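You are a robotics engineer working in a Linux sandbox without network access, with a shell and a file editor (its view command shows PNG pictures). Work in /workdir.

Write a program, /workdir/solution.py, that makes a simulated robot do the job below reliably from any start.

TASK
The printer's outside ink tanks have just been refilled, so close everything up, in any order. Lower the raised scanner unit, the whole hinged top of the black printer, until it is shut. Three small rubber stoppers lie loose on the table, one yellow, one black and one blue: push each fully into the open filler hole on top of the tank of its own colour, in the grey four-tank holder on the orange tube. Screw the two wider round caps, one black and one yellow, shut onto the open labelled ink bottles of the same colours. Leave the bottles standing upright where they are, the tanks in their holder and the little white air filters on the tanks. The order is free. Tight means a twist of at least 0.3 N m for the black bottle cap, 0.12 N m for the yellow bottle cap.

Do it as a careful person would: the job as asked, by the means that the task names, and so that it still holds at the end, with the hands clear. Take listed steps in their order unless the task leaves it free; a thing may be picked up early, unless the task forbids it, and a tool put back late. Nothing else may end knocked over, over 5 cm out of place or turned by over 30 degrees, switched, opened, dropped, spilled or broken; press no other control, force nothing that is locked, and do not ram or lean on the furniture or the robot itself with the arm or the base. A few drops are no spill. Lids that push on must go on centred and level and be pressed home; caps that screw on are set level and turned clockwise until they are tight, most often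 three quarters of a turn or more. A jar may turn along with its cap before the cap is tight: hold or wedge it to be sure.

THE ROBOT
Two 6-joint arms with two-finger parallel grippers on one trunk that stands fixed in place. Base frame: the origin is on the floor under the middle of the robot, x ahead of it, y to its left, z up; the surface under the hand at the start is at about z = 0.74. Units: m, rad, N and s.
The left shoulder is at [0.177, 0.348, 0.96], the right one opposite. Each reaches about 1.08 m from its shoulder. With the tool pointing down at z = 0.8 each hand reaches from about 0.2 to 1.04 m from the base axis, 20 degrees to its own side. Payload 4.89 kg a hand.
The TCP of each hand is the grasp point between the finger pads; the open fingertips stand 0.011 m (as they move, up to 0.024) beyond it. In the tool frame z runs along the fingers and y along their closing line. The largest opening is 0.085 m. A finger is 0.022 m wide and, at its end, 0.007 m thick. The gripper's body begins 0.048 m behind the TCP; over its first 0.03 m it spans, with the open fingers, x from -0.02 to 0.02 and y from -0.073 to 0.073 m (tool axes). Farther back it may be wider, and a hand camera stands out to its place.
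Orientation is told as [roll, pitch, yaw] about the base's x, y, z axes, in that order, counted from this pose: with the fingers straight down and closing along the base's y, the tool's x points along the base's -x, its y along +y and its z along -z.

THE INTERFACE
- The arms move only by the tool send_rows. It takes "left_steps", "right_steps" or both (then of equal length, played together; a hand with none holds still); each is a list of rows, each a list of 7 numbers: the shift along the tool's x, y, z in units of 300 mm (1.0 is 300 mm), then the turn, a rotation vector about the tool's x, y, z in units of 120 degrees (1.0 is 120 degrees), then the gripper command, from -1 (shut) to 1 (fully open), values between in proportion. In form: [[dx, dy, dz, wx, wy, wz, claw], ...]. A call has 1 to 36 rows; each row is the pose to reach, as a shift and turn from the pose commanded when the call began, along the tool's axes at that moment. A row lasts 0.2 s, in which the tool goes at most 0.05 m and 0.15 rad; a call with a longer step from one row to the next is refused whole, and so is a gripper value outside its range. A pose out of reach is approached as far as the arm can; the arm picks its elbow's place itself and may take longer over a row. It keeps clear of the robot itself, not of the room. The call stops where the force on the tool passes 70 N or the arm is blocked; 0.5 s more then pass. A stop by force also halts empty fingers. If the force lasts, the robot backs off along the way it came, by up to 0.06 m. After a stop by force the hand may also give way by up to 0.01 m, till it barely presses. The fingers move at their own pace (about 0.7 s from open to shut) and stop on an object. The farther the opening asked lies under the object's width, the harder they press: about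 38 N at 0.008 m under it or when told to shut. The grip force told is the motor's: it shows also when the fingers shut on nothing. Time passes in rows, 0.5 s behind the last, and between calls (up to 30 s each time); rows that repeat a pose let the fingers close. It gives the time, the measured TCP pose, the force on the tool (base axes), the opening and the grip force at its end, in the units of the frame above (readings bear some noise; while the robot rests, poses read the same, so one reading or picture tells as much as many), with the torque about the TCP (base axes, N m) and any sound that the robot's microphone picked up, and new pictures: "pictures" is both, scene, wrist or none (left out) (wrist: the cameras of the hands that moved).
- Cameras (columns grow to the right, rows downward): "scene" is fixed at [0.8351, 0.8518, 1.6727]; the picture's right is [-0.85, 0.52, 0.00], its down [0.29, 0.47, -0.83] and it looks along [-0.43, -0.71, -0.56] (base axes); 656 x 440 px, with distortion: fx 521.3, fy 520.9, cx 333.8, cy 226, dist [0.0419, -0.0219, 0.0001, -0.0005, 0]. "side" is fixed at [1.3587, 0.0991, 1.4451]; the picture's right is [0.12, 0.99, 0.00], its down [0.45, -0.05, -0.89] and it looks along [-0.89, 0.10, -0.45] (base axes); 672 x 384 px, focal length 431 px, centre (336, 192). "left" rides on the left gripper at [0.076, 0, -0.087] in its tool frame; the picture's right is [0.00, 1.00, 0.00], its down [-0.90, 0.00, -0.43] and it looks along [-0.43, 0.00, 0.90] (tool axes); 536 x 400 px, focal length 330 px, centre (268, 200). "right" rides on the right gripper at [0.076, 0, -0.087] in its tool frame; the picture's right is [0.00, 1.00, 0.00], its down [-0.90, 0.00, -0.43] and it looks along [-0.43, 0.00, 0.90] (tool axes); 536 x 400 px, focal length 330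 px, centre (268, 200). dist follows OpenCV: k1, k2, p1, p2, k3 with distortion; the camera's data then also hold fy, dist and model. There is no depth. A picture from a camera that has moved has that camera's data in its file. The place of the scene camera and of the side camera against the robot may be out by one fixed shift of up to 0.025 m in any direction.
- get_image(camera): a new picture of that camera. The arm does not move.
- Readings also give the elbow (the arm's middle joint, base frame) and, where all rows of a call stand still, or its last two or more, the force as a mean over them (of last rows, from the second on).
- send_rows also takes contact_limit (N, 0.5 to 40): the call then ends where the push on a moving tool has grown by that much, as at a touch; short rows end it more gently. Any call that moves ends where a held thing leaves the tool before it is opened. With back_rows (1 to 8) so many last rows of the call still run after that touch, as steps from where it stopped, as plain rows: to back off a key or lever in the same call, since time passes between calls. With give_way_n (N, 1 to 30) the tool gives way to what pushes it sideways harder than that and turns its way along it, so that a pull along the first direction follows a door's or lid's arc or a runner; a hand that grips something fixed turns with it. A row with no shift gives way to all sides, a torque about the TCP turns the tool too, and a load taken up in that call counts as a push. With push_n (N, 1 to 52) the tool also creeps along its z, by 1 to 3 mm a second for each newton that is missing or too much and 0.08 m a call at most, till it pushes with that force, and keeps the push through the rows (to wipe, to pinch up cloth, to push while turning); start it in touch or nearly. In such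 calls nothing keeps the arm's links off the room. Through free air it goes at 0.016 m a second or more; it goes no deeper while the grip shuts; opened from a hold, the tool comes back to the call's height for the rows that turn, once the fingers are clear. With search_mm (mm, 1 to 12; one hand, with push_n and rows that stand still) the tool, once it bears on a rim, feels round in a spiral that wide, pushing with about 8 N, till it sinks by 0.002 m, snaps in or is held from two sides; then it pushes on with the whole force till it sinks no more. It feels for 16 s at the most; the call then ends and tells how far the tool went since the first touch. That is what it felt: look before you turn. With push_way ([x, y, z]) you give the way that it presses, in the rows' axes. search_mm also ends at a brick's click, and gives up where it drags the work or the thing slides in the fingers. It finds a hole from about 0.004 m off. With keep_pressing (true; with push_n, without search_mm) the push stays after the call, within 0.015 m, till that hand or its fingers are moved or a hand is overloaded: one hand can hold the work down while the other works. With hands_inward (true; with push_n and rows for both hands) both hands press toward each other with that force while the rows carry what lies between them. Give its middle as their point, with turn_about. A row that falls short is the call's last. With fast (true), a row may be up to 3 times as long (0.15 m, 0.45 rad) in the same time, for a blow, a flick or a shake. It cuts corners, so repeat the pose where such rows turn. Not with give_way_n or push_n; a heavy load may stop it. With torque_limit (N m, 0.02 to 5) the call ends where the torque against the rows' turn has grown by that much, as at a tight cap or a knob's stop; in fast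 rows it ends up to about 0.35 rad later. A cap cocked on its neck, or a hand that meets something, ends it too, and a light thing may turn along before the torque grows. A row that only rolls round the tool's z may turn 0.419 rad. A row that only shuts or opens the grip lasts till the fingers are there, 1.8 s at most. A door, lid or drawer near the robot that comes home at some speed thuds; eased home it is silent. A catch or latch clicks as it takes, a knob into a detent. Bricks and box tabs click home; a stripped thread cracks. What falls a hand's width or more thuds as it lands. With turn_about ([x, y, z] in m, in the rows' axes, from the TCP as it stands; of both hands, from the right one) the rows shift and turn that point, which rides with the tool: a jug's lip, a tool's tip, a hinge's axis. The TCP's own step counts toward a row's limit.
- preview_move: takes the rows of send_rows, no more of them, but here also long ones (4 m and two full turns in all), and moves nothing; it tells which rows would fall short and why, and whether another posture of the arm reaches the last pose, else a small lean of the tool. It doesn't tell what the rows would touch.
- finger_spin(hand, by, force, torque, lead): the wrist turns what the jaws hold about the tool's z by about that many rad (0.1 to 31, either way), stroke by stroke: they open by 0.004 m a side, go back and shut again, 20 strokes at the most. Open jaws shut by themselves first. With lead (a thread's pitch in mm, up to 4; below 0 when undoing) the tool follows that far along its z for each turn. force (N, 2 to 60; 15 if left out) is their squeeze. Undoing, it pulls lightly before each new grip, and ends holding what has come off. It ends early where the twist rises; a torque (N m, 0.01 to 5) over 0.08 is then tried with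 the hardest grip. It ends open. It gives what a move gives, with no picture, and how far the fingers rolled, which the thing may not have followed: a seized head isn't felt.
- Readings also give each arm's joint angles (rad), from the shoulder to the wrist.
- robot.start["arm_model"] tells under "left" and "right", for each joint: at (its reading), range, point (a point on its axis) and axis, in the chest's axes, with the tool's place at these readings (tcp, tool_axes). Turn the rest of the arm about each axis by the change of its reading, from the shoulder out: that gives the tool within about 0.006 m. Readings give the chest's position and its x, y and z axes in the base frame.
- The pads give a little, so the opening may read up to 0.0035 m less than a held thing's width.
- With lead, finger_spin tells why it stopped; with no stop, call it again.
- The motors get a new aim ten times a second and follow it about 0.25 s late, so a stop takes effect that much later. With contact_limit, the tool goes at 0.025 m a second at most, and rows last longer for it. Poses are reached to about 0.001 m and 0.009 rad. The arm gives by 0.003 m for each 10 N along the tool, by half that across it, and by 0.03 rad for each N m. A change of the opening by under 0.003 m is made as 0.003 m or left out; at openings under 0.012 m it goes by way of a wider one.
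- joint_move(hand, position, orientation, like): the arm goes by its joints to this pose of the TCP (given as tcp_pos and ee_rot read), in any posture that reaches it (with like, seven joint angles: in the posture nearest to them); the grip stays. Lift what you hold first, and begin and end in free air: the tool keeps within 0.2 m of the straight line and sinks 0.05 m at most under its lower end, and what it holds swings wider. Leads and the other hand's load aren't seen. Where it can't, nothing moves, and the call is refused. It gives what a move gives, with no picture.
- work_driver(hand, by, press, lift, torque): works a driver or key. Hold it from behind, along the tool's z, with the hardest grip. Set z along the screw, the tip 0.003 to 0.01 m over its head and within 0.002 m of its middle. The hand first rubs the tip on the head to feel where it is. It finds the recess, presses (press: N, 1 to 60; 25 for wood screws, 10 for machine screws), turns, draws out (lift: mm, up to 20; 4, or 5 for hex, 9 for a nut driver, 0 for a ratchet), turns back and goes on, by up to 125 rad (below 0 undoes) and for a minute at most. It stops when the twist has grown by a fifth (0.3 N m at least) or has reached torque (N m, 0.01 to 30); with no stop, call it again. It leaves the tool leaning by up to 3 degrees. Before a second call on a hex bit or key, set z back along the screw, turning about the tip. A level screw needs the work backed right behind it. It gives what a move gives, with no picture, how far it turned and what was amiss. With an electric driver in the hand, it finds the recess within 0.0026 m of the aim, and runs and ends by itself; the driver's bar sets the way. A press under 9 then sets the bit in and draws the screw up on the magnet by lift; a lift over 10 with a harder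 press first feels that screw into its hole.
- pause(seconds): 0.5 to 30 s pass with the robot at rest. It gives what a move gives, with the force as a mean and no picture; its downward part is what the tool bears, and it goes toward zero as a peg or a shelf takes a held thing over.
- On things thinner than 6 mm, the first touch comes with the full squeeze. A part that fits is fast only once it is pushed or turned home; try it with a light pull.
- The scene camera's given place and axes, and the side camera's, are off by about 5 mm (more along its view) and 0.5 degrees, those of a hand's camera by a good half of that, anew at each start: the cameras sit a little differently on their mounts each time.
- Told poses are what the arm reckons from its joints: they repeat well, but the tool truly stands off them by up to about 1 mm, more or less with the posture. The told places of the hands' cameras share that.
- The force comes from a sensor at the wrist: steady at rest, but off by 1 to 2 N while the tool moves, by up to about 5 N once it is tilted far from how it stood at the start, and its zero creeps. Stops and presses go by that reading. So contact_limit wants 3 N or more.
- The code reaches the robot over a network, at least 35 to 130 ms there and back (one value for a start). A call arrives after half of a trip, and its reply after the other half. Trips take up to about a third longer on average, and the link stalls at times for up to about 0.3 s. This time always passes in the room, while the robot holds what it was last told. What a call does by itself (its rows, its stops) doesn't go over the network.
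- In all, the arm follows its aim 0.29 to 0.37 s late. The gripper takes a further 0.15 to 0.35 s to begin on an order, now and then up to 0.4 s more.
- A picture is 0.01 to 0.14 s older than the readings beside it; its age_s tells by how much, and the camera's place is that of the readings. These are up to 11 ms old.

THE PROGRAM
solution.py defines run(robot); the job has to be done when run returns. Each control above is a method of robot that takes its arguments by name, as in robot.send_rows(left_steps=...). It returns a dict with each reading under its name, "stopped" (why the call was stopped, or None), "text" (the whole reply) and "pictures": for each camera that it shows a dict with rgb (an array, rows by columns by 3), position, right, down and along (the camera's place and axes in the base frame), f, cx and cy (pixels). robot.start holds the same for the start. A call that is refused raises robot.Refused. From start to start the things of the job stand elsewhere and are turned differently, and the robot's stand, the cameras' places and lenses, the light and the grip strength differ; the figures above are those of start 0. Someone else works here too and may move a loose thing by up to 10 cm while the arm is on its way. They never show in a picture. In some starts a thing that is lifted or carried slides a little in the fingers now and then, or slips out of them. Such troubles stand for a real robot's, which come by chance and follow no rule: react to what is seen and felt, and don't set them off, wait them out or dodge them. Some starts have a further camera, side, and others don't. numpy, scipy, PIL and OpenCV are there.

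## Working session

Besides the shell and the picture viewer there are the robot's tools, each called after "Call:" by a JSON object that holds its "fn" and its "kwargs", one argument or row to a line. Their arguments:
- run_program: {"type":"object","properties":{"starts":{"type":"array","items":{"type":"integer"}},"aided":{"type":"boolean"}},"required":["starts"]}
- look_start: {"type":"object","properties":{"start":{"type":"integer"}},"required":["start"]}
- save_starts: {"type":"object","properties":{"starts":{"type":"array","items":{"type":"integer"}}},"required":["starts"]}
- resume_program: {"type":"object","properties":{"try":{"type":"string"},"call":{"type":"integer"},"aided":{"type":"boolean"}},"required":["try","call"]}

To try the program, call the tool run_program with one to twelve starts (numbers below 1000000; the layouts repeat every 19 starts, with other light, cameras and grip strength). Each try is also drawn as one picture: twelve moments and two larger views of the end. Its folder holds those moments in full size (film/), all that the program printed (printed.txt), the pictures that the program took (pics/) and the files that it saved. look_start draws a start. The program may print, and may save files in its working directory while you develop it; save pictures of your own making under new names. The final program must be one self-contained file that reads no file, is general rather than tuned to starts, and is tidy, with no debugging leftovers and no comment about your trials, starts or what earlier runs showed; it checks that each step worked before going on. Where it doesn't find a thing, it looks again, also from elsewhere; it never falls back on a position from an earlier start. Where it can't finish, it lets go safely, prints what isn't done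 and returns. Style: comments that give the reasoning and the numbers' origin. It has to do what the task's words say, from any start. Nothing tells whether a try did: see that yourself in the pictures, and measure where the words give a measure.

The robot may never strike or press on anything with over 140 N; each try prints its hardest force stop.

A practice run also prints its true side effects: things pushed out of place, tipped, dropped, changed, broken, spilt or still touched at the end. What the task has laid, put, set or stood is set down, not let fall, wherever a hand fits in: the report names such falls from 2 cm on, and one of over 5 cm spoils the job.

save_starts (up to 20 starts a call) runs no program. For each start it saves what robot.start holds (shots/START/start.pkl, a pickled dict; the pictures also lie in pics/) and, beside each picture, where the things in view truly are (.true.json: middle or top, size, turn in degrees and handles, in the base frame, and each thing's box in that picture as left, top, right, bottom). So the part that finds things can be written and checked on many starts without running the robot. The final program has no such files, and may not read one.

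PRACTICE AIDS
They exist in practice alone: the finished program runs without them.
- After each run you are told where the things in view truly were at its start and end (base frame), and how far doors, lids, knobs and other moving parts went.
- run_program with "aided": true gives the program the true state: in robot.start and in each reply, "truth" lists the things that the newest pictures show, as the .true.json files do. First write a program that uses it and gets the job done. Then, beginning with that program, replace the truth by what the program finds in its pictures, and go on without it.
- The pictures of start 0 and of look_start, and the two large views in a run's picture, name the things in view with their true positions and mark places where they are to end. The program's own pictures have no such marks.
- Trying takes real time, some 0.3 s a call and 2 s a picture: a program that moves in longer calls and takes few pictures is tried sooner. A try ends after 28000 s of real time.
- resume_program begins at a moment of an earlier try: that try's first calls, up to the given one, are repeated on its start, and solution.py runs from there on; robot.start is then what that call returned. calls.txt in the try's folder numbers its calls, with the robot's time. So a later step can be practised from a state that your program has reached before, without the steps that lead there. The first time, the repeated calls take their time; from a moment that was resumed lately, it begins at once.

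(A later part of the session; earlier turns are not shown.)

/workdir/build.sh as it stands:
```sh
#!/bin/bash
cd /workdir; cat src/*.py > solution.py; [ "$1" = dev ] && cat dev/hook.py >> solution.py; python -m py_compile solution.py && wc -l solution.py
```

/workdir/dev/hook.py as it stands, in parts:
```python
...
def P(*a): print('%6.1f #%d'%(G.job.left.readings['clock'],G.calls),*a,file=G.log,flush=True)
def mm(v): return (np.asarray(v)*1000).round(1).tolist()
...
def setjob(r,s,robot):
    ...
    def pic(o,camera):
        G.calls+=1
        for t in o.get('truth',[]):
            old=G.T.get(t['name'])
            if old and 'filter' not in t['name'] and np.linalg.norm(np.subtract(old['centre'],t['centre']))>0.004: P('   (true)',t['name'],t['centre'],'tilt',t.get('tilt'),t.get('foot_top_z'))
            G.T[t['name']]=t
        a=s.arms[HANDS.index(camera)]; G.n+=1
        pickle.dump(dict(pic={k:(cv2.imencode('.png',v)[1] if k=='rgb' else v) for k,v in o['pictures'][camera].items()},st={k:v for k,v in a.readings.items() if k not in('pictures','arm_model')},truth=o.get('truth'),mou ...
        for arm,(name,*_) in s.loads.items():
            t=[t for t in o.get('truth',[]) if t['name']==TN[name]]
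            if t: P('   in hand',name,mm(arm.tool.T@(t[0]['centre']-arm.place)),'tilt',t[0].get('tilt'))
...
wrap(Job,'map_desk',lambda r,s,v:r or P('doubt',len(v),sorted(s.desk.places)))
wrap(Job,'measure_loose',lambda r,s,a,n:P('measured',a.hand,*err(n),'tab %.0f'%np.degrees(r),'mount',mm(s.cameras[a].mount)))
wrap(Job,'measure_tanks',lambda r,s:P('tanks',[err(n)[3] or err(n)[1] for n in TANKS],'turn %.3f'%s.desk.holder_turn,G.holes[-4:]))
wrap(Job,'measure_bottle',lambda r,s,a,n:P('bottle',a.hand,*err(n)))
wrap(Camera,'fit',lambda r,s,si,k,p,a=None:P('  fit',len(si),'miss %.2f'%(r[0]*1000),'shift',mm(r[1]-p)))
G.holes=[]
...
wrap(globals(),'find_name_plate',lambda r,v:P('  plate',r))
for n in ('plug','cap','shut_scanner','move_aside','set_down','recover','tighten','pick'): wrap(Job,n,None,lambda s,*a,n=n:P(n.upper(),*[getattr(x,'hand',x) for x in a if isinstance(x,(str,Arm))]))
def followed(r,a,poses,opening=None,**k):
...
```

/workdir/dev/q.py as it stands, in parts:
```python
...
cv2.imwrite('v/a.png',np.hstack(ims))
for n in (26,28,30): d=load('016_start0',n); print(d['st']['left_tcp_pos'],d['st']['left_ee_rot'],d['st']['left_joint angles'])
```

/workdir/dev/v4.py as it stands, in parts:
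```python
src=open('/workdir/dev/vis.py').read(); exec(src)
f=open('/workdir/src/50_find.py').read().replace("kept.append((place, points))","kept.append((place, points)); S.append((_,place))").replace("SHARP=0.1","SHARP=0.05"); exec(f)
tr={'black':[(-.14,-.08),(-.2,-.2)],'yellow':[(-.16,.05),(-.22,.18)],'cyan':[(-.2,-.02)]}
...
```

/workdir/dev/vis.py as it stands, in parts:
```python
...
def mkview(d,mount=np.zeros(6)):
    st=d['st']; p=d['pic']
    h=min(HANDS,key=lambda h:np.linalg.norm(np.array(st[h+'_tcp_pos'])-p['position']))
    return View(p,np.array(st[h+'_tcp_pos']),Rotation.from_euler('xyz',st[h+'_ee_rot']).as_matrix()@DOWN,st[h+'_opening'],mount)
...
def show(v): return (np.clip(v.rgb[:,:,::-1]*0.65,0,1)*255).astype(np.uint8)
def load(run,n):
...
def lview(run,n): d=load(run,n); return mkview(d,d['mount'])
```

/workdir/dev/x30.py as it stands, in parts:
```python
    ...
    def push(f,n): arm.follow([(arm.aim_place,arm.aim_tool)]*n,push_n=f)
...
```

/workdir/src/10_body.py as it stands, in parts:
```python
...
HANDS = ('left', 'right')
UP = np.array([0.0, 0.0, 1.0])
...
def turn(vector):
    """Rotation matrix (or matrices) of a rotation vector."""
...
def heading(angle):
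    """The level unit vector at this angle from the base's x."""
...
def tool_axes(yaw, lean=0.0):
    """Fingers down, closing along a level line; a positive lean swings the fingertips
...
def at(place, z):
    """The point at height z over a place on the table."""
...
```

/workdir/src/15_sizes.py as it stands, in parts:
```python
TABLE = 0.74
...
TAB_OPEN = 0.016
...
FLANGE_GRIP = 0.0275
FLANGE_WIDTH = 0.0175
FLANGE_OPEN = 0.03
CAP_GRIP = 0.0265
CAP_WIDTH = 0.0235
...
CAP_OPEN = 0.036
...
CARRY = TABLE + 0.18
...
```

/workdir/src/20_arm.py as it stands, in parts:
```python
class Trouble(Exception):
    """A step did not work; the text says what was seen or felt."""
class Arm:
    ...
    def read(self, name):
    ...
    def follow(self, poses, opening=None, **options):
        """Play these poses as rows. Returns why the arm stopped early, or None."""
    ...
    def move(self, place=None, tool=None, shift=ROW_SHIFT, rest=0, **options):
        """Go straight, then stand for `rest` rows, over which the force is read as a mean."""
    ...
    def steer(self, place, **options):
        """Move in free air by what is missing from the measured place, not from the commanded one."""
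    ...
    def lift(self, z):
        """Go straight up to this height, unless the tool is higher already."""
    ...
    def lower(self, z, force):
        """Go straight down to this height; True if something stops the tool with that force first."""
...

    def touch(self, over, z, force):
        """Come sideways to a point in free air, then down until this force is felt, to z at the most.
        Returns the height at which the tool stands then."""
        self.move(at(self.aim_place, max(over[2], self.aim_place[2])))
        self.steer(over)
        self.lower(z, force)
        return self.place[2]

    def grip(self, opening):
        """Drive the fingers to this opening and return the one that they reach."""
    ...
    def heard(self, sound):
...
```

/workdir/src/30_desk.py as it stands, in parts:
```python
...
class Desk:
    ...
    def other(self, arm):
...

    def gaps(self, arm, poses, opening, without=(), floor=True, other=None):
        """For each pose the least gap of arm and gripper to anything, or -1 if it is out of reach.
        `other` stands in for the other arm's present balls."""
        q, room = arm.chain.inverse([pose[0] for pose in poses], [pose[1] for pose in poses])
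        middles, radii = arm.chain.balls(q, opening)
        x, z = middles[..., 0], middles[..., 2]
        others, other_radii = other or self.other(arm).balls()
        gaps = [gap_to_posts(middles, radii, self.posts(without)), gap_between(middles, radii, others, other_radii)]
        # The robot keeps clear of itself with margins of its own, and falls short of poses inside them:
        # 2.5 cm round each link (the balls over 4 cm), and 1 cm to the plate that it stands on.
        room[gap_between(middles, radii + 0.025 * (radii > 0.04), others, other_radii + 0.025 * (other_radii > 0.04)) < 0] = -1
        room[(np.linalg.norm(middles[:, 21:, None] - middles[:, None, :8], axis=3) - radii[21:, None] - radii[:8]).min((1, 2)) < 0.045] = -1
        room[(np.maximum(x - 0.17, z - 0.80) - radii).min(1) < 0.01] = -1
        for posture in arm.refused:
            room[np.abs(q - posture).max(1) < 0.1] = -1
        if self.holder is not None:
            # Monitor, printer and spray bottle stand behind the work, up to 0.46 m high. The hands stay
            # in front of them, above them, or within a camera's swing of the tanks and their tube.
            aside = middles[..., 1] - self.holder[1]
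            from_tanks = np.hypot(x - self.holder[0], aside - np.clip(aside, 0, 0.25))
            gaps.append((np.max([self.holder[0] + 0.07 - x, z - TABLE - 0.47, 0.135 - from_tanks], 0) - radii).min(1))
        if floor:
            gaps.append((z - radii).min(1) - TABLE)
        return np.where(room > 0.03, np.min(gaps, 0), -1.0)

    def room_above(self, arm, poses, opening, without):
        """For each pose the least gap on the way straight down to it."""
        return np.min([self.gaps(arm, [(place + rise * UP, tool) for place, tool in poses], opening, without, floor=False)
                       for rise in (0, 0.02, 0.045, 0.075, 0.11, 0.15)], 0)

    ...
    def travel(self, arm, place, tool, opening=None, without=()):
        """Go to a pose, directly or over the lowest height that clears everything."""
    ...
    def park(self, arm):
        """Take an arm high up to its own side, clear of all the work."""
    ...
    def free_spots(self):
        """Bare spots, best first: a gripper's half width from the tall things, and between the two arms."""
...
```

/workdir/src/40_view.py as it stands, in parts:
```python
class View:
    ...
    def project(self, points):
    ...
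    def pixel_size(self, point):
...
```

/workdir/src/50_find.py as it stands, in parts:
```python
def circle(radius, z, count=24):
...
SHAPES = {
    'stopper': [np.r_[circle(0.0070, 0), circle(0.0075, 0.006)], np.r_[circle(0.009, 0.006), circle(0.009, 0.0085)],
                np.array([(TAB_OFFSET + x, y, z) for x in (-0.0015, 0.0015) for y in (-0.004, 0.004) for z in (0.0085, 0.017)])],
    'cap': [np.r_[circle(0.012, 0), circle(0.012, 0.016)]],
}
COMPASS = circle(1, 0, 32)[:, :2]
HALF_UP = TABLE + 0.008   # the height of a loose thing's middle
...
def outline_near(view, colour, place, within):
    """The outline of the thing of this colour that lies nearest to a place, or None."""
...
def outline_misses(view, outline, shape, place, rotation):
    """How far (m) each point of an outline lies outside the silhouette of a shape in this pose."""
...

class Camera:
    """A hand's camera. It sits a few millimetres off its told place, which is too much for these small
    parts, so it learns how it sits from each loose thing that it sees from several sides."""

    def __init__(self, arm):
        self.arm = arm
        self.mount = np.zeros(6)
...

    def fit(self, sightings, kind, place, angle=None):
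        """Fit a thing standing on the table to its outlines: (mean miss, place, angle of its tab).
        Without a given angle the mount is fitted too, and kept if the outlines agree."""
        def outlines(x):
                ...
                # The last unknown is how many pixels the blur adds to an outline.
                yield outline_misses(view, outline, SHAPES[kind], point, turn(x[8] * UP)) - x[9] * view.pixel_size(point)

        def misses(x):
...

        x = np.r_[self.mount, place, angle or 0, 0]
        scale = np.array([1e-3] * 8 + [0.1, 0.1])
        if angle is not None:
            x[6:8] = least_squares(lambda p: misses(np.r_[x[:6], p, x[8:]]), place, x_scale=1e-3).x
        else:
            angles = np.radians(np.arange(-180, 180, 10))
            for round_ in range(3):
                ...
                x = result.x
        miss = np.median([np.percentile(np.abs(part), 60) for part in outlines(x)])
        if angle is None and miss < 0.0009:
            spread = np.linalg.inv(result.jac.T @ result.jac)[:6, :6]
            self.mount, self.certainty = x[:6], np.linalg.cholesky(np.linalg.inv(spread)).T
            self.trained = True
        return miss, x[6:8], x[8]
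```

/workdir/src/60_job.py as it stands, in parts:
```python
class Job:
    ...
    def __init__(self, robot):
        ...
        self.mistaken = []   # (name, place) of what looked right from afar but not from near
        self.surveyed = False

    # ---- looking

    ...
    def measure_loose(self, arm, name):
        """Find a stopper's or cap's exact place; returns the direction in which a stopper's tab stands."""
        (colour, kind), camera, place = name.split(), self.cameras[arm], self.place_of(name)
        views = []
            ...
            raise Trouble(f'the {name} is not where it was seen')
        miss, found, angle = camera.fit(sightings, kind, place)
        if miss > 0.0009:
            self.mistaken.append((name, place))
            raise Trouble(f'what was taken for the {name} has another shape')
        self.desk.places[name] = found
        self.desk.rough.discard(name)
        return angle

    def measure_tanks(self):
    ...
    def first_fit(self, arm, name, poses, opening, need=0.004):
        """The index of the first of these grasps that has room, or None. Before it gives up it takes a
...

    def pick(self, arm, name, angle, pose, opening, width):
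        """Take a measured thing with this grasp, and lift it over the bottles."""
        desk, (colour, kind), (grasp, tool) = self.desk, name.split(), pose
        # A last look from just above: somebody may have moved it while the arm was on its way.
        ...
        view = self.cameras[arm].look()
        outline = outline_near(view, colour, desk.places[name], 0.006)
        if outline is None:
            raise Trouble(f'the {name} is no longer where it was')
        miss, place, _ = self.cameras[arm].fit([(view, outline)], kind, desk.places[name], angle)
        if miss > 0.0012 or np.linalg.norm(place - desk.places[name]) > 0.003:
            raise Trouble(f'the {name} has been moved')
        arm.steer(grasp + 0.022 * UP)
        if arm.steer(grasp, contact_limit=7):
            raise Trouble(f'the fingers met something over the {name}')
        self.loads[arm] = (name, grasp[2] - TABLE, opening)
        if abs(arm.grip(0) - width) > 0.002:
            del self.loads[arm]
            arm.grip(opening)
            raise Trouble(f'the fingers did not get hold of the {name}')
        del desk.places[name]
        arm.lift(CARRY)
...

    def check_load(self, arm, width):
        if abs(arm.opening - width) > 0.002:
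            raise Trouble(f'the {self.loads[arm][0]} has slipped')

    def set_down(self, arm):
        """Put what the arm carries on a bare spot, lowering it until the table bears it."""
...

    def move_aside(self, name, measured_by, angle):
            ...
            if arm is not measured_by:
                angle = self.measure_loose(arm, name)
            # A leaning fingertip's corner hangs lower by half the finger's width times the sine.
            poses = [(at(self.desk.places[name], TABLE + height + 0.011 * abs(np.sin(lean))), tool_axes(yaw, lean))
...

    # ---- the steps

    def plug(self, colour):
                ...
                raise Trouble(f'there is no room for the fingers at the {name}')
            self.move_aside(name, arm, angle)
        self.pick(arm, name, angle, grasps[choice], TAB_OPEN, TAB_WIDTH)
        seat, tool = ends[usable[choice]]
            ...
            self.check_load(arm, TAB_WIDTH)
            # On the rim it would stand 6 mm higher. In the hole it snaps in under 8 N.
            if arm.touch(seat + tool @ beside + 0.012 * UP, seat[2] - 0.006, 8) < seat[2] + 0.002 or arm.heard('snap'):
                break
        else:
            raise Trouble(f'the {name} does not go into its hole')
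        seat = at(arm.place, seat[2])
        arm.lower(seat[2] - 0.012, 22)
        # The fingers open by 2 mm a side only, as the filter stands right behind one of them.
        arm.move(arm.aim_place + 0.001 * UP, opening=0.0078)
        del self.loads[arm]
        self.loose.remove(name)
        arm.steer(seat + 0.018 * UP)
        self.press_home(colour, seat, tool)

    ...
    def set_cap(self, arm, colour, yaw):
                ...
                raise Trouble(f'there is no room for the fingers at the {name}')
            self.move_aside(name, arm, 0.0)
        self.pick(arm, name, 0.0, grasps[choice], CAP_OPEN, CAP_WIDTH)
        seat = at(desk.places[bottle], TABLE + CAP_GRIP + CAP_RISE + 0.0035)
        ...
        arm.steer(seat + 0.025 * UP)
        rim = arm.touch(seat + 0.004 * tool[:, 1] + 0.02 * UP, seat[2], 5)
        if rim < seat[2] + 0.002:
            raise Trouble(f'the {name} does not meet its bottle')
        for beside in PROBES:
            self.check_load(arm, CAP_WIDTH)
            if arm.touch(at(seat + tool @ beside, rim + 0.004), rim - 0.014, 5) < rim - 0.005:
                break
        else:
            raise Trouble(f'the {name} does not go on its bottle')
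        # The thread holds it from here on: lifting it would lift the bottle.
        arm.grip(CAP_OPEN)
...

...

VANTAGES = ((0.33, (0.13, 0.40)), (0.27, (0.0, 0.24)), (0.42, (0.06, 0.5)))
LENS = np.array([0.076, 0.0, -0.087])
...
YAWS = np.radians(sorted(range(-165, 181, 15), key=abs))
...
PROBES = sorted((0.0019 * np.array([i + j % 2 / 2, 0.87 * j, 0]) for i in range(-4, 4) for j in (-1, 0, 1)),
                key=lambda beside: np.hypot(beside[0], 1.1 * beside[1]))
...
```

```bash
cd /workdir && cp -r src src_023 && python - <<'E'
import re
def sub(path,old,new,count=1):
    s=open(path).read(); assert s.count(old)>=1,(path,old); open(path,'w').write(s.replace(old,new,count))
A='src/20_arm.py'; J='src/60_job.py'; F='src/50_find.py'; D='src/30_desk.py'
sub(A,'''    def touch(self, over, z, force):
        """Come sideways to a point in free air, then down until this force is felt, to z at the most.
        Returns the height at which the tool stands then."""
        self.move(at(self.aim_place, max(over[2], self.aim_place[2])))
        self.steer(over)
        self.lower(z, force)
        return self.place[2]
''','''    def push(self, force, rows):
        """Creep along the fingers until they push with this force, for so many rows. Returns the height then.
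        Unlike a stop at a touch, this never springs back, which would lift what a part has just snapped into."""
        self.follow([(self.aim_place, self.aim_tool)] * rows, push_n=force)
        return self.place[2]

    def probe(self, over, force, rows):
        """Rise from whatever the tool bears on, come sideways to a point in free air, and push from there."""
        if self.place[2] < over[2] - 0.002:
            # The arm has given by 3 mm for each 10 N, and rises that much less than it is told.
            self.move(at(self.aim_place, over[2] + 0.0003 * force))
        self.steer(over)
        return self.push(force, rows)
''')
sub(J,'''            # On the rim it would stand 6 mm higher. In the hole it snaps in under 8 N.
            if arm.touch(seat + tool @ beside + 0.012 * UP, seat[2] - 0.006, 8) < seat[2] + 0.002 or arm.heard('snap'):
                break
''','''            # On the rim it stands 4 to 7 mm higher. In the hole it snaps home at about 10 N.
            if arm.probe(seat + tool @ beside + 0.011 * UP, 15, 8) < seat[2] + 0.001 or arm.heard('snap'):
                break
''')
sub(J,'''        arm.lower(seat[2] - 0.012, 22)
        # The fingers open by 2 mm a side only, as the filter stands right behind one of them.
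        arm.move(arm.aim_place + 0.001 * UP, opening=0.0078)
        del self.loads[arm]
        self.loose.remove(name)
        arm.steer(seat + 0.018 * UP)
''','''        arm.push(4, 4)
        # The filter stands 4 mm behind one finger, so they open no more than it takes. They can stick at
        # a change of under 5 mm, though, and would then lift the tank out of its holder.
        for opening in (0.0098, 0.012, TAB_OPEN):
            if arm.grip(opening) > 0.007:
                break
        del self.loads[arm]
        self.loose.remove(name)
        arm.steer(seat + 0.02 * UP)
''')
sub(J,'''        rim = arm.touch(seat + 0.004 * tool[:, 1] + 0.02 * UP, seat[2], 5)
        if rim < seat[2] + 0.002:
            raise Trouble(f'the {name} does not meet its bottle')
        for beside in PROBES:
            self.check_load(arm, CAP_WIDTH)
            if arm.touch(at(seat + tool @ beside, rim + 0.004), rim - 0.014, 5) < rim - 0.005:
                break
        else:
            raise Trouble(f'the {name} does not go on its bottle')
''','''        rim = height = arm.probe(seat + 0.004 * tool[:, 1] + 0.019 * UP, 5, 8)
        probes = iter(PROBES)
        while height > max(rim - 0.005, seat[2] + 0.003):
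            beside = next(probes, None)
            if beside is None:
                raise Trouble(f'the {name} does not go on its bottle')
            self.check_load(arm, CAP_WIDTH)
            height = arm.probe(at(seat + tool @ beside, rim + 0.004), 5, 8)
        if height < seat[2] - 0.008:
            raise Trouble(f'the {name} does not meet its bottle')
''')
# floor: everything but the fingertips
sub(D,"def gaps(self, arm, poses, opening, without=(), floor=True, other=None):","def gaps(self, arm, poses, opening, without=(), other=None):")
sub(D,'''        if floor:
            gaps.append((z - radii).min(1) - TABLE)
''','''        gaps.append((z - radii)[:, radii > 0.01].min(1) - TABLE)   # only the fingers' ends may go down to the table
''')
sub(D,"opening, without, floor=False)","opening, without)")
# rest poses
sub(F,'''COMPASS = circle''','''

def resting(kind, tilt=0.0, roll=0.0):
    """A thing's shape on the table, turned about its own axis by roll and then tipped toward -x by tilt,
    with its middle over the origin."""
    parts = [(part - 0.0075 * UP) @ (turn([0, -tilt, 0]) @ turn(roll * UP)).T for part in SHAPES[kind]]
    return [part - min(other[:, 2].min() for other in parts) * UP for part in parts]


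COMPASS = circle''')
sub(F,'''    def fit(self, sightings, kind, place, angle=None):
        """Fit a thing standing on the table to its outlines: (mean miss, place, angle of its tab).
        Without a given angle the mount is fitted too, and kept if the outlines agree."""''','''    def fit(self, sightings, shape, place, angle=None):
        """Fit a shape on the table to its outlines. Without a given angle, that and the mount are fitted too."""''')
sub(F,"outline_misses(view, outline, SHAPES[kind], point","outline_misses(view, outline, shape, point")
sub(F,'''        if angle is not None:
            x[6:8] = least_squares(lambda p: misses(np.r_[x[:6], p, x[8:]]), place, x_scale=1e-3).x
''','''        if angle is not None:
            result = least_squares(lambda p: misses(np.r_[x[:6], p, x[8:]]), place, x_scale=1e-3)
            x[6:8] = result.x
''')
sub(F,'''        if angle is None and miss < 0.0009:
            spread = np.linalg.inv(result.jac.T @ result.jac)[:6, :6]
            self.mount, self.certainty = x[:6], np.linalg.cholesky(np.linalg.inv(spread)).T
            self.trained = True
        return miss, x[6:8], x[8]
''','''        return Fit(result.cost, miss, shape, x[6:8], x[8], x[:6], result.jac)

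    def learn(self, fit):
        spread = np.linalg.inv(fit.slopes.T @ fit.slopes)[:6, :6]
        self.mount, self.certainty = fit.mount, np.linalg.cholesky(np.linalg.inv(spread)).T
        self.trained = True
''')
sub(F,'''class Camera:''','''# A shape fitted to outlines: the sum that was made least, the typical miss of an outline (m), the shape,
# its place and turn on the table, the camera's mounting error, and the slopes of the sum's terms.
Fit = collections.namedtuple('Fit', 'cost miss shape place angle mount slopes')


class Camera:''')
sub(J,'''"""Find a stopper's or cap's exact place; returns the direction in which a stopper's tab stands."""''','''"""Find how a stopper or cap lies: its Fit, and the tilt of its axis."""''')
sub(J,'''        miss, found, angle = camera.fit(sightings, kind, place)
        if miss > 0.0009:
            self.mistaken.append((name, place))
            raise Trouble(f'what was taken for the {name} has another shape')
        self.desk.places[name] = found
        self.desk.rough.discard(name)
        return angle
''','''        rests = RESTS[kind] if name in self.fallen else RESTS[kind][:1]
        fit, tilt = min(((camera.fit(sightings, resting(kind, *rest), place), rest[0]) for rest in rests), key=lambda pair: pair[0].cost)
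        if fit.miss > 0.0009:
            self.mistaken.append((name, place))
            self.fallen.add(name)
            raise Trouble(f'what was taken for the {name} has another shape')
        if name not in self.fallen:
            camera.learn(fit)
        self.desk.places[name] = fit.place
        self.desk.rough.discard(name)
        return fit, tilt
''')
sub(J,'''        self.surveyed = False

    # ---- looking''','''        self.fallen = set()  # the loose things that may no longer stand upright
        self.surveyed = False

    # ---- looking''')
sub(J,"def pick(self, arm, name, angle, pose, opening, width):","def pick(self, arm, name, fit, pose, opening, width):")
sub(J,"desk, (colour, kind), (grasp, tool) = self.desk, name.split(), pose","desk, (grasp, tool) = self.desk, pose")
sub(J,"outline = outline_near(view, colour, desk.places[name], 0.006)","outline = outline_near(view, name.split()[0], fit.place, 0.006)")
sub(J,'''        miss, place, _ = self.cameras[arm].fit([(view, outline)], kind, desk.places[name], angle)
        if miss > 0.0012 or np.linalg.norm(place - desk.places[name]) > 0.003:''','''        now = self.cameras[arm].fit([(view, outline)], fit.shape, fit.place, fit.angle)
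        if now.miss > 0.0012 or np.linalg.norm(now.place - fit.place) > 0.003:''')
sub(J,'''        if arm.steer(grasp, contact_limit=7):
            raise Trouble(f'the fingers met something over the {name}')
        self.loads[arm] = (name, grasp[2] - TABLE, opening)
        if abs(arm.grip(0) - width) > 0.002:
            del self.loads[arm]
            arm.grip(opening)
            raise Trouble(f'the fingers did not get hold of the {name}')
''','''        if arm.steer(grasp, contact_limit=7) or abs(arm.grip(0) - width) > 0.002:
            self.fallen.add(name)
            arm.grip(opening)
            raise Trouble(f'the fingers did not get hold of the {name}')
        self.loads[arm] = (name, grasp[2] - TABLE, opening)
''')
sub(J,'''            raise Trouble(f'the {self.loads[arm][0]} has slipped')
''','''            self.fallen.add(self.loads[arm][0])
            raise Trouble(f'the {self.loads[arm][0]} has slipped')
''')
s=open(J).read()
a=s.index('    def set_down(self, arm):'); b=s.index('    # ---- the steps')
s=s[:a]+'''    def set_down(self, arm, lean=None):
        """Put what the arm carries on a bare spot, lowering it until the table bears it. With a lean
        it is tipped on the way, and the fingertips' lower corner is the first to reach the table."""
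        desk, (name, height, opening) = self.desk, self.loads[arm]
        arm.lift(CARRY)
        if lean is None:
            lean, yaws = np.arcsin(-np.hypot(*arm.aim_tool[:2, 2]) * -np.sign(arm.aim_tool[2, 0]) * -1), (0, -0.8, 0.8)
        else:
            height, yaws = tips_down(lean), np.radians([-90, 90, -60, 60, -115, 115])
        poses = [(at(spot, TABLE + height) - FINGERTIP * tool[:, 2] * [1, 1, 0], tool)
                 for spot in desk.free_spots()[:300:6] for tool in (tool_axes(yaw, lean) for yaw in yaws)]
        fitting = np.flatnonzero(desk.room_above(arm, poses, opening, []) > 0.007) if poses else []
        if not len(fitting):
            raise Trouble(f'there is no place to put the {name} down')
        spot, tool = poses[fitting[0]]
        desk.travel(arm, at(spot, CARRY), tool)
        arm.steer(spot + 0.025 * UP)
        arm.lower(spot[2] - 0.004, 6)
        arm.grip(opening)
        del self.loads[arm]
        desk.places[name] = (spot + FINGERTIP * tool[:, 2])[:2]
        desk.rough.add(name)
        arm.lift(CARRY)

    def move_aside(self, name, measured_by, fit):
        """Take a thing from a tight corner to open table, with whatever yaw, lean and arm fit in there."""
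        height, opening, width = SIDE_GRIPS[name.split()[1]]
        options = [(yaw, lean) for lean in (0, -0.2, 0.2, -0.35, 0.35) for yaw in YAWS]
        for arm in (measured_by, self.desk.other(measured_by)):
            self.desk.park(self.desk.other(arm))
            if arm is not measured_by:
                fit, _ = self.measure_loose(arm, name)
            # A leaning fingertip's corner hangs lower by half the finger's width times the sine.
            poses = [(at(fit.place, TABLE + height + 0.011 * abs(np.sin(lean))), tool_axes(yaw, lean)) for yaw, lean in options]
            choice = self.first_fit(arm, name, poses, opening, need=0.002)
            if choice is not None:
                self.pick(arm, name, fit, poses[choice], opening, width)
                self.set_down(arm)
                return
        raise Trouble(f'there is no room for the fingers at the {name}')

    def tip_up(self, arm, name, fit, tilt):
        """Turn a fallen thing to its next rest toward upright, about the line on which the fingers close."""
        _, opening, width = SIDE_GRIPS[name.split()[1]]
        lean = min(tilt if tilt < 2 else tilt / 2, np.pi / 2) - TIP_LEAN
        poses = []
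        for more in (0, -0.15, 0.15, -0.3, 0.3):
            tool = tool_axes(fit.angle + more, lean)
            # The thing's middle is to lie 3 mm toward the pads' edge that will be the lower one.
            way = heading(fit.angle + more)
            poses.append((at(fit.place, TABLE + tips_down(lean) + 0.001) + (-0.003 - 0.016 * np.sin(lean)) * way, tool))
        choice = self.first_fit(arm, name, poses, opening, need=0.002)
        if choice is None:
            raise Trouble(f'there is no room for the fingers at the {name}')
        self.pick(arm, name, fit, poses[choice], opening, width)
        self.set_down(arm, -TIP_LEAN)

'''+s[b:]
s=s.replace("angle = self.measure_loose(arm, name)\n            self.measure_tanks()","fit, tilt = self.measure_loose(arm, name)\n            angle = fit.angle\n            self.measure_tanks()")
s=s.replace("self.move_aside(name, arm, angle)","self.move_aside(name, arm, fit)").replace("self.pick(arm, name, angle, grasps","self.pick(arm, name, fit, grasps")
s=s.replace("            self.measure_loose(arm, name)\n            self.measure_bottle","            fit, tilt = self.measure_loose(arm, name)\n            self.measure_bottle")
s=s.replace("self.move_aside(name, arm, 0.0)","self.move_aside(name, arm, fit)").replace("self.pick(arm, name, 0.0, grasps","self.pick(arm, name, fit, grasps")
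s=s.replace("VANTAGES = (","""FINGERTIP = 0.024
TIP_LEAN = np.radians(70)
SIDE_GRIPS = {'cap': (CAP_GRIP, CAP_OPEN, CAP_WIDTH), 'stopper': (FLANGE_GRIP, FLANGE_OPEN, FLANGE_WIDTH)}
RESTS = {'cap': np.radians([(0, 0), (90, 0)]), 'stopper': np.radians([(0, 0), (145, 0), (72, 0), (72, 90), (72, 180), (72, 270)])}


def tips_down(lean):
    return FINGERTIP * np.cos(lean) + 0.011 * abs(np.sin(lean))


VANTAGES = (""")
s=s.replace("np.arcsin(-np.hypot(*arm.aim_tool[:2, 2]) * -np.sign(arm.aim_tool[2, 0]) * -1)","np.arcsin(-arm.aim_tool[2, 0])")
open(J,'w').write(s)
H='dev/hook.py'
sub(H,"'tab %.0f'%np.degrees(r)","'angle %.0f tilt %.0f'%(np.degrees(r[0].angle),np.degrees(r[1]))")
sub(H,"P('  fit',len(si),'miss %.2f'%(r[0]*1000),'shift',mm(r[1]-p))","P('  fit',len(si),'cost %.2f miss %.2f'%(r.cost,r.miss*1000),'shift',mm(r.place-p),'angle %.0f'%np.degrees(r.angle))")
sub(H,"'move_aside',","'move_aside','tip_up',")
sub(H,"if old and 'filter' not in t['name'] and np.linalg.norm(np.subtract(old['centre'],t['centre']))>0.004:","if old and 'filter' not in t['name'] and (np.linalg.norm(np.subtract(old['centre'],t['centre']))>0.004 or abs((old.get('tilt') or 0)-(t.get('tilt') or 0))>2):")
E
python - <<'E'
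import sys; sys.path.insert(0,'/workdir/dev')
exec(open('/workdir/dev/vis.py').read())
# which way is tool x / low edge
for lean in (0.3,-1.22):
    t=tool_axes(0,lean); print(lean,t.round(2).T, np.arcsin(-t[2,0]))
run='023_start24'
class A: pass
for ns in ((273,275,277),(304,306,308),(334,336,338),(364,366,368)):
    vs=[lview(run,n) for n in ns]; d=load(run,ns[0])
    t=[t for t in d['truth'] if t['name']=='cyan tank stopper'][0]; p=np.array(t['centre'][:2])
    cam=Camera(None); cam.mount=d['mount']; cam.certainty=np.diag([1/0.0005]*3+[1/0.002]*3)
    si=[(v,outline_near(v,'cyan',p,0.02)) for v in vs]; t0=time.time()
    for r in RESTS['stopper']:
        f=cam.fit(si,resting('stopper',*r),p+0.002); print(np.degrees(r),'%.2f %.2f'%(f.cost,f.miss*1000),(f.place-p)*1000,round(np.degrees(f.angle)),t['yaw'])
    print(time.time()-t0)
E
```

```text
0.3 [[-0.96  0.   -0.3 ]
 [ 0.    1.    0.  ]
 [ 0.3   0.   -0.96]] 0.3
-1.22 [[-0.34  0.    0.94]
 [ 0.    1.    0.  ]
 [-0.94  0.   -0.34]] -1.22
[0. 0.] 3.28 0.42 [-1.0633 -0.3166] 66 81.0
[145.   0.] 1.56 0.24 [-0.7288  0.1978] -151 81.0
[72.  0.] 4.95 0.58 [-2.9742 -0.1242] 1 81.0
[72. 90.] 5.53 1.37 [ 0.4897 -1.2147] 140 81.0
[ 72. 180.] 4.71 0.93 [-0.2205 -0.0081] -149 81.0
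[ 72. 270.] 5.53 1.17 [0.2771 0.4993] -131 81.0
0.8149847984313965
[0. 0.] 3.00 0.25 [-0.7986 -0.7567] 69 75.0
[145.   0.] 3.81 0.77 [-1.4866 -0.3106] -34 75.0
[72.  0.] 4.72 0.52 [-2.3916 -0.5782] 0 75.0
[72. 90.] 5.34 0.73 [-2.741  -0.3001] -11 75.0
[ 72. 180.] 4.75 0.96 [ 0.0181 -0.3125] -150 75.0
[ 72. 270.] 5.12 0.63 [-2.466  -0.3918] -1 75.0
0.7683119773864746
[0. 0.] 2.87 0.33 [-1.4537 -0.0228] 134 75.0
[145.   0.] 3.73 0.69 [-2.2369  0.4037] -34 75.0
[72.  0.] 4.79 0.54 [-3.2357  0.1232] -1 75.0
[72. 90.] 5.56 1.03 [-0.9252 -0.7753] 91 75.0
[ 72. 180.] 4.78 1.02 [-0.755   0.4014] -150 75.0
[ 72. 270.] 5.44 1.07 [-0.7724  0.1533] -150 75.0
0.7610311508178711
[0. 0.] 2.93 0.25 [-1.2737 -0.9095] 124 73.0
[145.   0.] 1.61 0.24 [-0.9509 -0.5295] -163 73.0
[72.  0.] 5.03 0.62 [-3.0772 -0.7059] 0 73.0
[72. 90.] 5.49 1.47 [ 0.2388 -1.6963] 145 73.0
[ 72. 180.] 4.90 1.04 [-0.6468 -0.4403] -149 73.0
[ 72. 270.] 5.61 1.13 [0.0171 0.2263] -137 73.0
0.756993293762207
```

```bash
cd /workdir && cat dev/v3.py; python - <<'E'
def sub(path,old,new,count=1):
    s=open(path).read(); assert s.count(old)>=1,(path,old); open(path,'w').write(s.replace(old,new,count))
F='src/50_find.py'
s=open(F).read()
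a=s.index("        x = np.r_[self.mount, place, angle or 0, 0]"); b=s.index("        miss = np.median([np.percentile")
s=s[:a]+'''        if angle is not None:
            result = least_squares(lambda p: misses(np.r_[self.mount, p, angle, 0]), place, x_scale=1e-3)
            x = np.r_[self.mount, result.x, angle, 0]
        else:
            # The fit finds a stopper's tab from up to 20 degrees off, so it is begun at every 30.
            scale = [1e-3] * 8 + [0.1, 0.1]
            rough = min((least_squares(misses, np.r_[self.mount, place, begin, 0], x_scale=scale, max_nfev=8)
                         for begin in np.radians(np.arange(-180, 180, 30))), key=lambda result: result.cost)
            result = least_squares(misses, rough.x, x_scale=scale, max_nfev=20)
            x = result.x
'''+s[b:]
open(F,'w').write(s)
E
cat > dev/v10.py <<'E'
import sys,re,os; sys.path.insert(0,'/workdir/dev')
exec(open('/workdir/dev/vis.py').read())
# replay all 'measured' of the given runs; with 'all' compare all rests
TRUE={'cyan':-45,'black':-135,'yellow':135}
for run in sorted(os.path.basename(r) for r in glob.glob('/workdir/runs/'+sys.argv[1])):
    L=open(f'/workdir/runs/{run}/log.txt').read().split('\n'); cams={h:Camera(None) for h in HANDS}; seen=set()
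    for i,l in enumerate(L):
        m=re.search(r'#(\d+) measured (\w+) (\w+) (\w+) \[(.*?)\]',l)
        if not m: continue
        n,hand,col,kind=int(m[1]),m[2],m[3],m[4]; k=int(re.search(r'fit (\d+)',L[i-1])[1])
        ns=[j for j in range(n,0,-1) if os.path.exists(f'/workdir/runs/{run}/x_%03d.pkl'%j)][:k]
        cam=cams[hand]; vs=[mkview(load(run,j),cam.mount) for j in ns]
        t=[t for j in ns for t in load(run,j)['truth'] if t['name']==f'{col} '+('tank stopper' if kind=='stopper' else 'bottle cap')]
        p=np.array(t[0]['centre'][:2]) if t else np.array(eval(m[5]))
        si=[(v,outline_near(v,col,p,0.02)) for v in vs]; si=[s for s in si if s[1] is not None]; t0=time.time()
        fs=[cam.fit(si,resting(kind,*r),p+0.002) for r in (RESTS[kind] if len(sys.argv)>2 else RESTS[kind][:1])]
        f=fs[0]
        print(run[4:],hand[0],col[:3],kind[:3],len(si),'tilt',t and t[0].get('tilt'),'miss %.2f'%(f.miss*1000),((f.place-p)*1000).round(1),'ang %d'%((np.degrees(f.angle)-TRUE[col]+180)%360-180) if kind=='stopper' and (col,kind) not in seen else '',np.round([g.cost for g in fs],2),'%.1fs'%(time.time()-t0))
        seen.add((col,kind))
        if t and not t[0].get('tilt'): cam.learn(f)
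E
python dev/v10.py '023*' all
```

```text
exec(open('/workdir/dev/vis.py').read())
class A: pass
R='017_start0'; cam=Camera(A())
for ns,col,kind,c in (((13,15,17,19,21,23),'cyan','stopper',(.33,-.05)),((47,49,51),'black','stopper',(.39,-.11)),((64,66,68),'yellow','stopper',(.37,.02)),((103,105,107),'black','cap',(.33,-.23)),((168,170,172),'cyan','stopper',(.331,-.05)),((207,209,211),'black','stopper',(.39,-.11)),((239,241,243),'black','cap',(.33,-.23)),((282,284,286),'black','stopper',(.39,-.11)),((355,357,359),'black','stopper',(.39,-.11))):
    V=[mkview(load(R,n),cam.mount) for n in ns]; c=np.array(c); t0=time.time()
    si=[(v,outline_near(v,col,c,0.02)) for v in V]; r=cam.fit(si,kind,c+[0.005,-0.005]); print(col,kind,'%.2f'%(r[0]*1e3),(r[1]-c)*1e3,np.degrees(r[2]).round(),(cam.mount*1e3).round(1),'%.2f s'%(time.time()-t0),[round(np.percentile(np.abs(outline_misses(v,o,SHAPES[kind],at(r[1],TABLE),turn(r[2]*UP))),60)*1e3,2) for v,o in si])
start19 l cya sto 6 tilt 0 miss 0.19 [ 1.  -0.6] ang -4 [2.99 5.3  7.76 8.58 8.93 9.29] 3.8s
start19 l bla sto 3 tilt 0 miss 0.22 [ 1.  -0.8] ang 8 [2.95 3.7  5.64 5.5  5.65 5.34] 1.9s
start19 l yel sto 3 tilt 0 miss 0.57 [ 1.1 -0.6] ang -18 [3.48 3.93 5.62 5.64 5.49 5.51] 1.8s
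start19 l bla cap 3 tilt 0 miss 0.28 [ 0.9 -0.5]  [2.97 7.21] 0.4s
start19 r yel cap 3 tilt 0 miss 0.21 [ 2.2 -1. ]  [1.55 6.42] 0.4s
start20 l cya sto 6 tilt 0 miss 0.18 [ 0.5 -0.4] ang -22 [3.14 5.49 7.97 9.36 9.16 9.59] 3.6s
start20 l bla sto 3 tilt 0 miss 0.18 [ 0.7 -0.3] ang 7 [2.81 3.45 5.59 5.67 5.62 5.64] 1.9s
start20 l yel sto 3 tilt 0 miss 0.47 [ 0.5 -0.6] ang -11 [2.67 3.52 4.9  4.96 4.69 4.6 ] 1.9s
start20 r bla cap 3 tilt 0 miss 0.16 [-0.3  0.7]  [4.57 7.92] 0.4s
start20 r bla cap 3 tilt 0 miss 0.11 [0.  1.2]  [0.84 6.06] 0.4s
start20 r yel cap 3 tilt 0 miss 0.24 [-0.4  0.6]  [1.23 6.21] 0.4s
start21 l cya sto 6 tilt 0 miss 0.21 [ 0.1 -0.4] ang 0 [ 4.08  6.43  9.57 10.35 10.03 10.76] 3.8s
start21 l bla sto 3 tilt 0 miss 0.28 [ 0.3 -0.4] ang 0 [2.71 3.36 5.37 5.31 4.93 5.17] 1.9s
start21 l yel sto 3 tilt 0 miss 0.35 [ 0.  -0.4] ang 15 [2.58 3.6  5.34 5.14 5.11 5.18] 1.9s
start21 l yel sto 3 tilt 0 miss 0.27 [ 0.4 -0.2]  [2.21 3.57 5.34 5.31 5.32 5.14] 1.8s
start21 r bla cap 3 tilt 0 miss 0.15 [0.3 1.3]  [1.67 5.87] 0.4s
start21 r yel cap 3 tilt 0 miss 0.17 [0.2 0.7]  [1.56 6.38] 0.4s
start23 l cya sto 6 tilt 0 miss 0.18 [ 0.6 -0.1] ang -2 [ 3.93  6.32  8.82  9.72  9.92 10.14] 3.8s
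start23 l bla sto 3 tilt 0 miss 0.24 [ 0.6 -0.1] ang -12 [2.87 3.86 5.81 5.93 6.04 5.58] 1.9s
start23 l yel sto 3 tilt 0 miss 0.41 [ 0.6 -0.1] ang -12 [3.44 3.83 5.77 5.71 5.55 5.45] 1.9s
start23 r bla cap 3 tilt 0 miss 0.12 [0.4 0.7]  [1.42 5.96] 0.4s
start23 r bla cap 3 tilt 0 miss 0.10 [0.6 1. ]  [0.62 6.39] 0.4s
start23 r yel cap 3 tilt 0 miss 0.17 [0.6 1.4]  [0.77 5.98] 0.4s
start24 l cya sto 6 tilt 0 miss 0.17 [-0.1 -0. ] ang -4 [2.29 5.18 7.22 8.89 8.75 8.93] 3.7s
start24 l bla sto 3 tilt 0 miss 0.20 [-0.2 -0.2] ang -10 [2.48 3.53 5.8  5.58 5.29 5.64] 1.9s
start24 l yel sto 3 tilt 0 miss 0.36 [-0.1 -0.2] ang 12 [2.52 3.08 5.21 5.16 5.13 5.09] 1.9s
start24 l bla cap 3 tilt 0 miss 0.14 [-0.2 -0. ]  [1.02 6.18] 0.4s
start24 r yel cap 3 tilt 0 miss 0.26 [ 0.9 -0.1]  [2.07 5.77] 0.4s
start24 l cya sto 3 tilt 145 miss 0.67 [-0.9 -0.4]  [3.38 1.64 5.61 5.35 5.2  5.34] 1.9s
start24 l cya sto 3 tilt 145 miss 0.45 [-0.6 -0.5]  [3.05 1.51 5.3  5.07 5.07 5.41] 2.0s
start24 l cya sto 3 tilt 145 miss 0.43 [-1.4 -0. ]  [3.06 1.56 5.3  5.13 5.28 5.44] 1.9s
start24 l cya sto 3 tilt 145 miss 0.42 [-1.1 -1. ]  [3.13 1.69 5.45 5.13 5.27 5.34] 1.9s
start25 l cya sto 4 tilt 0 miss 0.21 [0.2 0.7] ang -6 [2.37 3.98 4.96 5.86 5.43 5.81] 2.5s
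start25 l cya sto 3 tilt 0 miss 0.19 [0.6 0.9]  [1.49 3.2  4.96 4.73 4.83 4.67] 1.8s
start25 l bla sto 3 tilt 0 miss 0.18 [0.1 0.7] ang -14 [2.38 3.25 5.56 5.42 5.48 5.24] 1.9s
start25 l yel sto 3 tilt 0 miss 0.33 [0.1 0.6] ang 3 [2.33 3.49 5.5  5.36 5.24 5.32] 2.0s
start25 r bla cap 3 tilt 0 miss 0.26 [ 1.1 -0. ]  [4.77 7.75] 0.4s
start25 l yel cap 3 tilt 0 miss 0.25 [0.2 0.6]  [1.72 6.07] 0.4s
```

```bash
cd /workdir && cat > dev/v11.py <<'E'
import sys,re,os; sys.path.insert(0,'/workdir/dev')
exec(open('/workdir/dev/vis.py').read())
data=[]
for run in sorted(os.path.basename(r) for r in glob.glob('/workdir/runs/023*')):
    L=open(f'/workdir/runs/{run}/log.txt').read().split('\n'); seen=set()
    last=max(int(f[2:5]) for f in os.listdir(f'/workdir/runs/{run}') if f.startswith('x_') and load(run,int(f[2:5]))['st']['left_tcp_pos'][0]>0 and np.linalg.norm(np.subtract(load(run,int(f[2:5]))['pic']['position'],load(run,int(f[2:5]))['st']['left_tcp_pos']))<0.13)
    mount=load(run,last)['mount']
    for i,l in enumerate(L):
        m=re.search(r'#(\d+) measured (\w+) (\w+) (\w+) \[(.*?)\].*tab (-?\d+)',l)
        if not m or m[4]!='stopper' or m[2]!='left': continue
        n,hand,col=int(m[1]),m[2],m[3]; k=int(re.search(r'fit (\d+)',L[i-1])[1])
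        ns=[j for j in range(n,0,-1) if os.path.exists(f'/workdir/runs/{run}/x_%03d.pkl'%j)][:k]
        vs=[mkview(load(run,j),mount) for j in ns]; p=np.array(eval(m[5]))
        t=[t for j in ns for t in load(run,j)['truth'] if t['name']==f'{col} tank stopper'][0]
        si=[(v,outline_near(v,col,p,0.02)) for v in vs]; si=[s for s in si if s[1] is not None]
        tilt=np.radians(t.get('tilt') or 0)
        if col in seen and not tilt: continue
        seen.add(col)
        data.append((col,si,p,np.radians({'cyan':-45,'black':-135,'yellow':135}[col]) if not tilt else np.radians(-155),tilt,mount))
def shape(s):
    r0,r1,h,rf,hf,to,tx,ty,tz=s/1000
    return [np.r_[circle(r0,0),circle(r1,h)],np.r_[circle(rf,h),circle(rf,hf)],np.array([(to+x,y,z) for x in(-tx,tx) for y in(-ty,ty) for z in(hf,tz)])]
def one(s,d,x):
    col,si,p,a,tilt,mount=d; SHAPES['stopper']=shape(s); sh=resting('stopper',tilt); out=[]
    for i,(v,o) in enumerate(si):
        pt=at(p+x[4+2*i:6+2*i]/1000,TABLE)
        m=outline_misses(v,o,sh,pt,turn((a+x[0]*0.1)*UP))-x[1]*v.pixel_size(pt)
        out.append(np.sign(m)*np.sqrt(np.log1p((m/0.0004)**2)*2/len(m)))
    return np.r_[np.concatenate(out),x[1]/0.5,x[4:]/3]
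s=np.array([7,7.5,6,9,8.5,4.5,1.5,4,17.]); X=[np.zeros(4+2*len(d[1])) for d in data]
for it in range(4):
    for j,d in enumerate(data): X[j]=least_squares(lambda x:one(s,d,x),X[j],diff_step=None,max_nfev=25).x
    use=[j for j,d in enumerate(data) if d[0]!='yellow']
    s0=s.copy()
    r=least_squares(lambda s:np.concatenate([one(s,data[j],X[j]) for j in use]+[(s-s0)/2]),s,max_nfev=15); s=r.x
    print(s.round(2),r.cost/len(use))
for d,x in zip(data,X): print(d[0],round(np.degrees(d[4])),'%.0f'%np.degrees(x[0]*0.1),x[1].round(2),round((one(s,d,x)**2).sum()/2/len(d[1]),2),x[4:].round(1))
ims=[]
for d,x in list(zip(data,X))[:3]+list(zip(data,X))[15:17]:
    SHAPES['stopper']=shape(s); sh=resting('stopper',d[4]); row=[]
    for i,(v,o) in list(enumerate(d[1]))[:3]:
        pt=at(d[2]+x[4+2*i:6+2*i]/1000,TABLE); c=o.mean(0).astype(int)-25
        im=cv2.resize(show(v)[c[1]:c[1]+50,c[0]:c[0]+50],None,fx=6,fy=6,interpolation=cv2.INTER_CUBIC)
        for part in sh: cv2.polylines(im,[cv2.convexHull(((v.project(pt+part@turn((d[3]+x[0]*.1)*UP).T)-c+.5)*6).astype(np.int32))],True,(0,0,255),1)
        for q in o: cv2.circle(im,tuple(((q-c+.5)*6).astype(int)),1,(0,255,0),-1)
        row.append(im)
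    ims.append(np.vstack(row))
cv2.imwrite('/workdir/v/a.png',np.hstack(ims))
E
time python dev/v11.py
```

```text
[ 6.86  7.07  5.32  8.88  8.71  4.57  1.72  3.93 16.37] 1.9692395951010666
[ 6.78  6.9   5.19  8.82  8.76  4.58  1.71  3.94 16.24] 1.8680067928990571
[ 6.73  6.83  5.16  8.78  8.79  4.58  1.7   3.93 16.19] 1.8184452044350303
[ 6.69  6.79  5.17  8.75  8.8   4.58  1.68  3.92 16.16] 1.7848703886503665
cyan 0 1 -0.2 0.38 [ 0.1  0.   0.1 -0.3  0.1  0.1 -0.   0.   0.  -0.  -0.1 -0.1]
black 0 -1 -0.21 0.78 [-0.1  0.4  0.1 -0.1 -0.2  0.1]
yellow 0 3 -0.27 0.96 [-0.  -0.1 -0.1 -0.   0.4  0.1]
cyan 0 0 -0.18 0.35 [ 0.2 -0.   0.1 -0.  -0.1 -0.1  0.   0.1 -0.1 -0.1  0.1  0. ]
black 0 -4 -0.2 0.74 [ 0.3 -0.2 -0.1 -0.2  0.1  0.1]
yellow 0 -1 -0.28 0.71 [-0.1 -0.1  0.1  0.2  0.3 -0.3]
cyan 0 0 -0.17 0.38 [-0.1 -0.3  0.   0.1  0.1  0.1 -0.1 -0.1 -0.1 -0.   0.1 -0.1]
black 0 -0 -0.21 0.63 [-0.3 -0.2 -0.3  0.   0.3  0.3]
yellow 0 -2 -0.3 0.63 [ 0.2 -0.3 -0.1  0.   0.2 -0.2]
cyan 0 0 -0.24 0.42 [ 0.   0.1 -0.   0.1  0.   0.1 -0.  -0.1  0.2 -0.2 -0.3  0.1]
black 0 -2 -0.25 0.75 [ 0.3 -0.1 -0.3  0.2  0.  -0.1]
yellow 0 -2 -0.3 0.88 [ 0.1  0.1 -0.2  0.2  0.4 -0.5]
cyan 0 -4 -0.21 0.27 [ 0.2 -0.1  0.   0.1  0.2  0.1 -0.2 -0.  -0.1 -0.1  0.1 -0.2]
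black 0 -3 -0.2 0.69 [-0.  -0.  -0.1 -0.1  0.2  0.1]
yellow 0 2 -0.25 0.62 [-0.  -0.2 -0.1  0.   0.6  0.3]
cyan 145 3 -0.17 0.38 [0.2 0.7 0.3 0.4 0.5 0.6]
cyan 145 -2 -0.19 0.31 [0.1 0.3 0.2 0.3 0.1 0.2]
cyan 145 -2 -0.18 0.32 [0.1 0.2 0.3 0.1 0.1 0.4]
cyan 145 -5 -0.2 0.37 [0.3 0.4 0.3 0.3 0.1 0.5]
cyan 0 -0 -0.24 0.23 [ 0.   0.4 -0.1  0.1  0.2 -0.   0.  -0.4]
black 0 0 -0.21 0.62 [ 0.2 -0.2 -0.2 -0.1 -0.   0.1]
yellow 0 4 -0.26 0.52 [ 0.1  0.  -0.2  0.1  0.4 -0.3]
real	0m16.844s
user	0m18.564s
sys	0m0.743s
```

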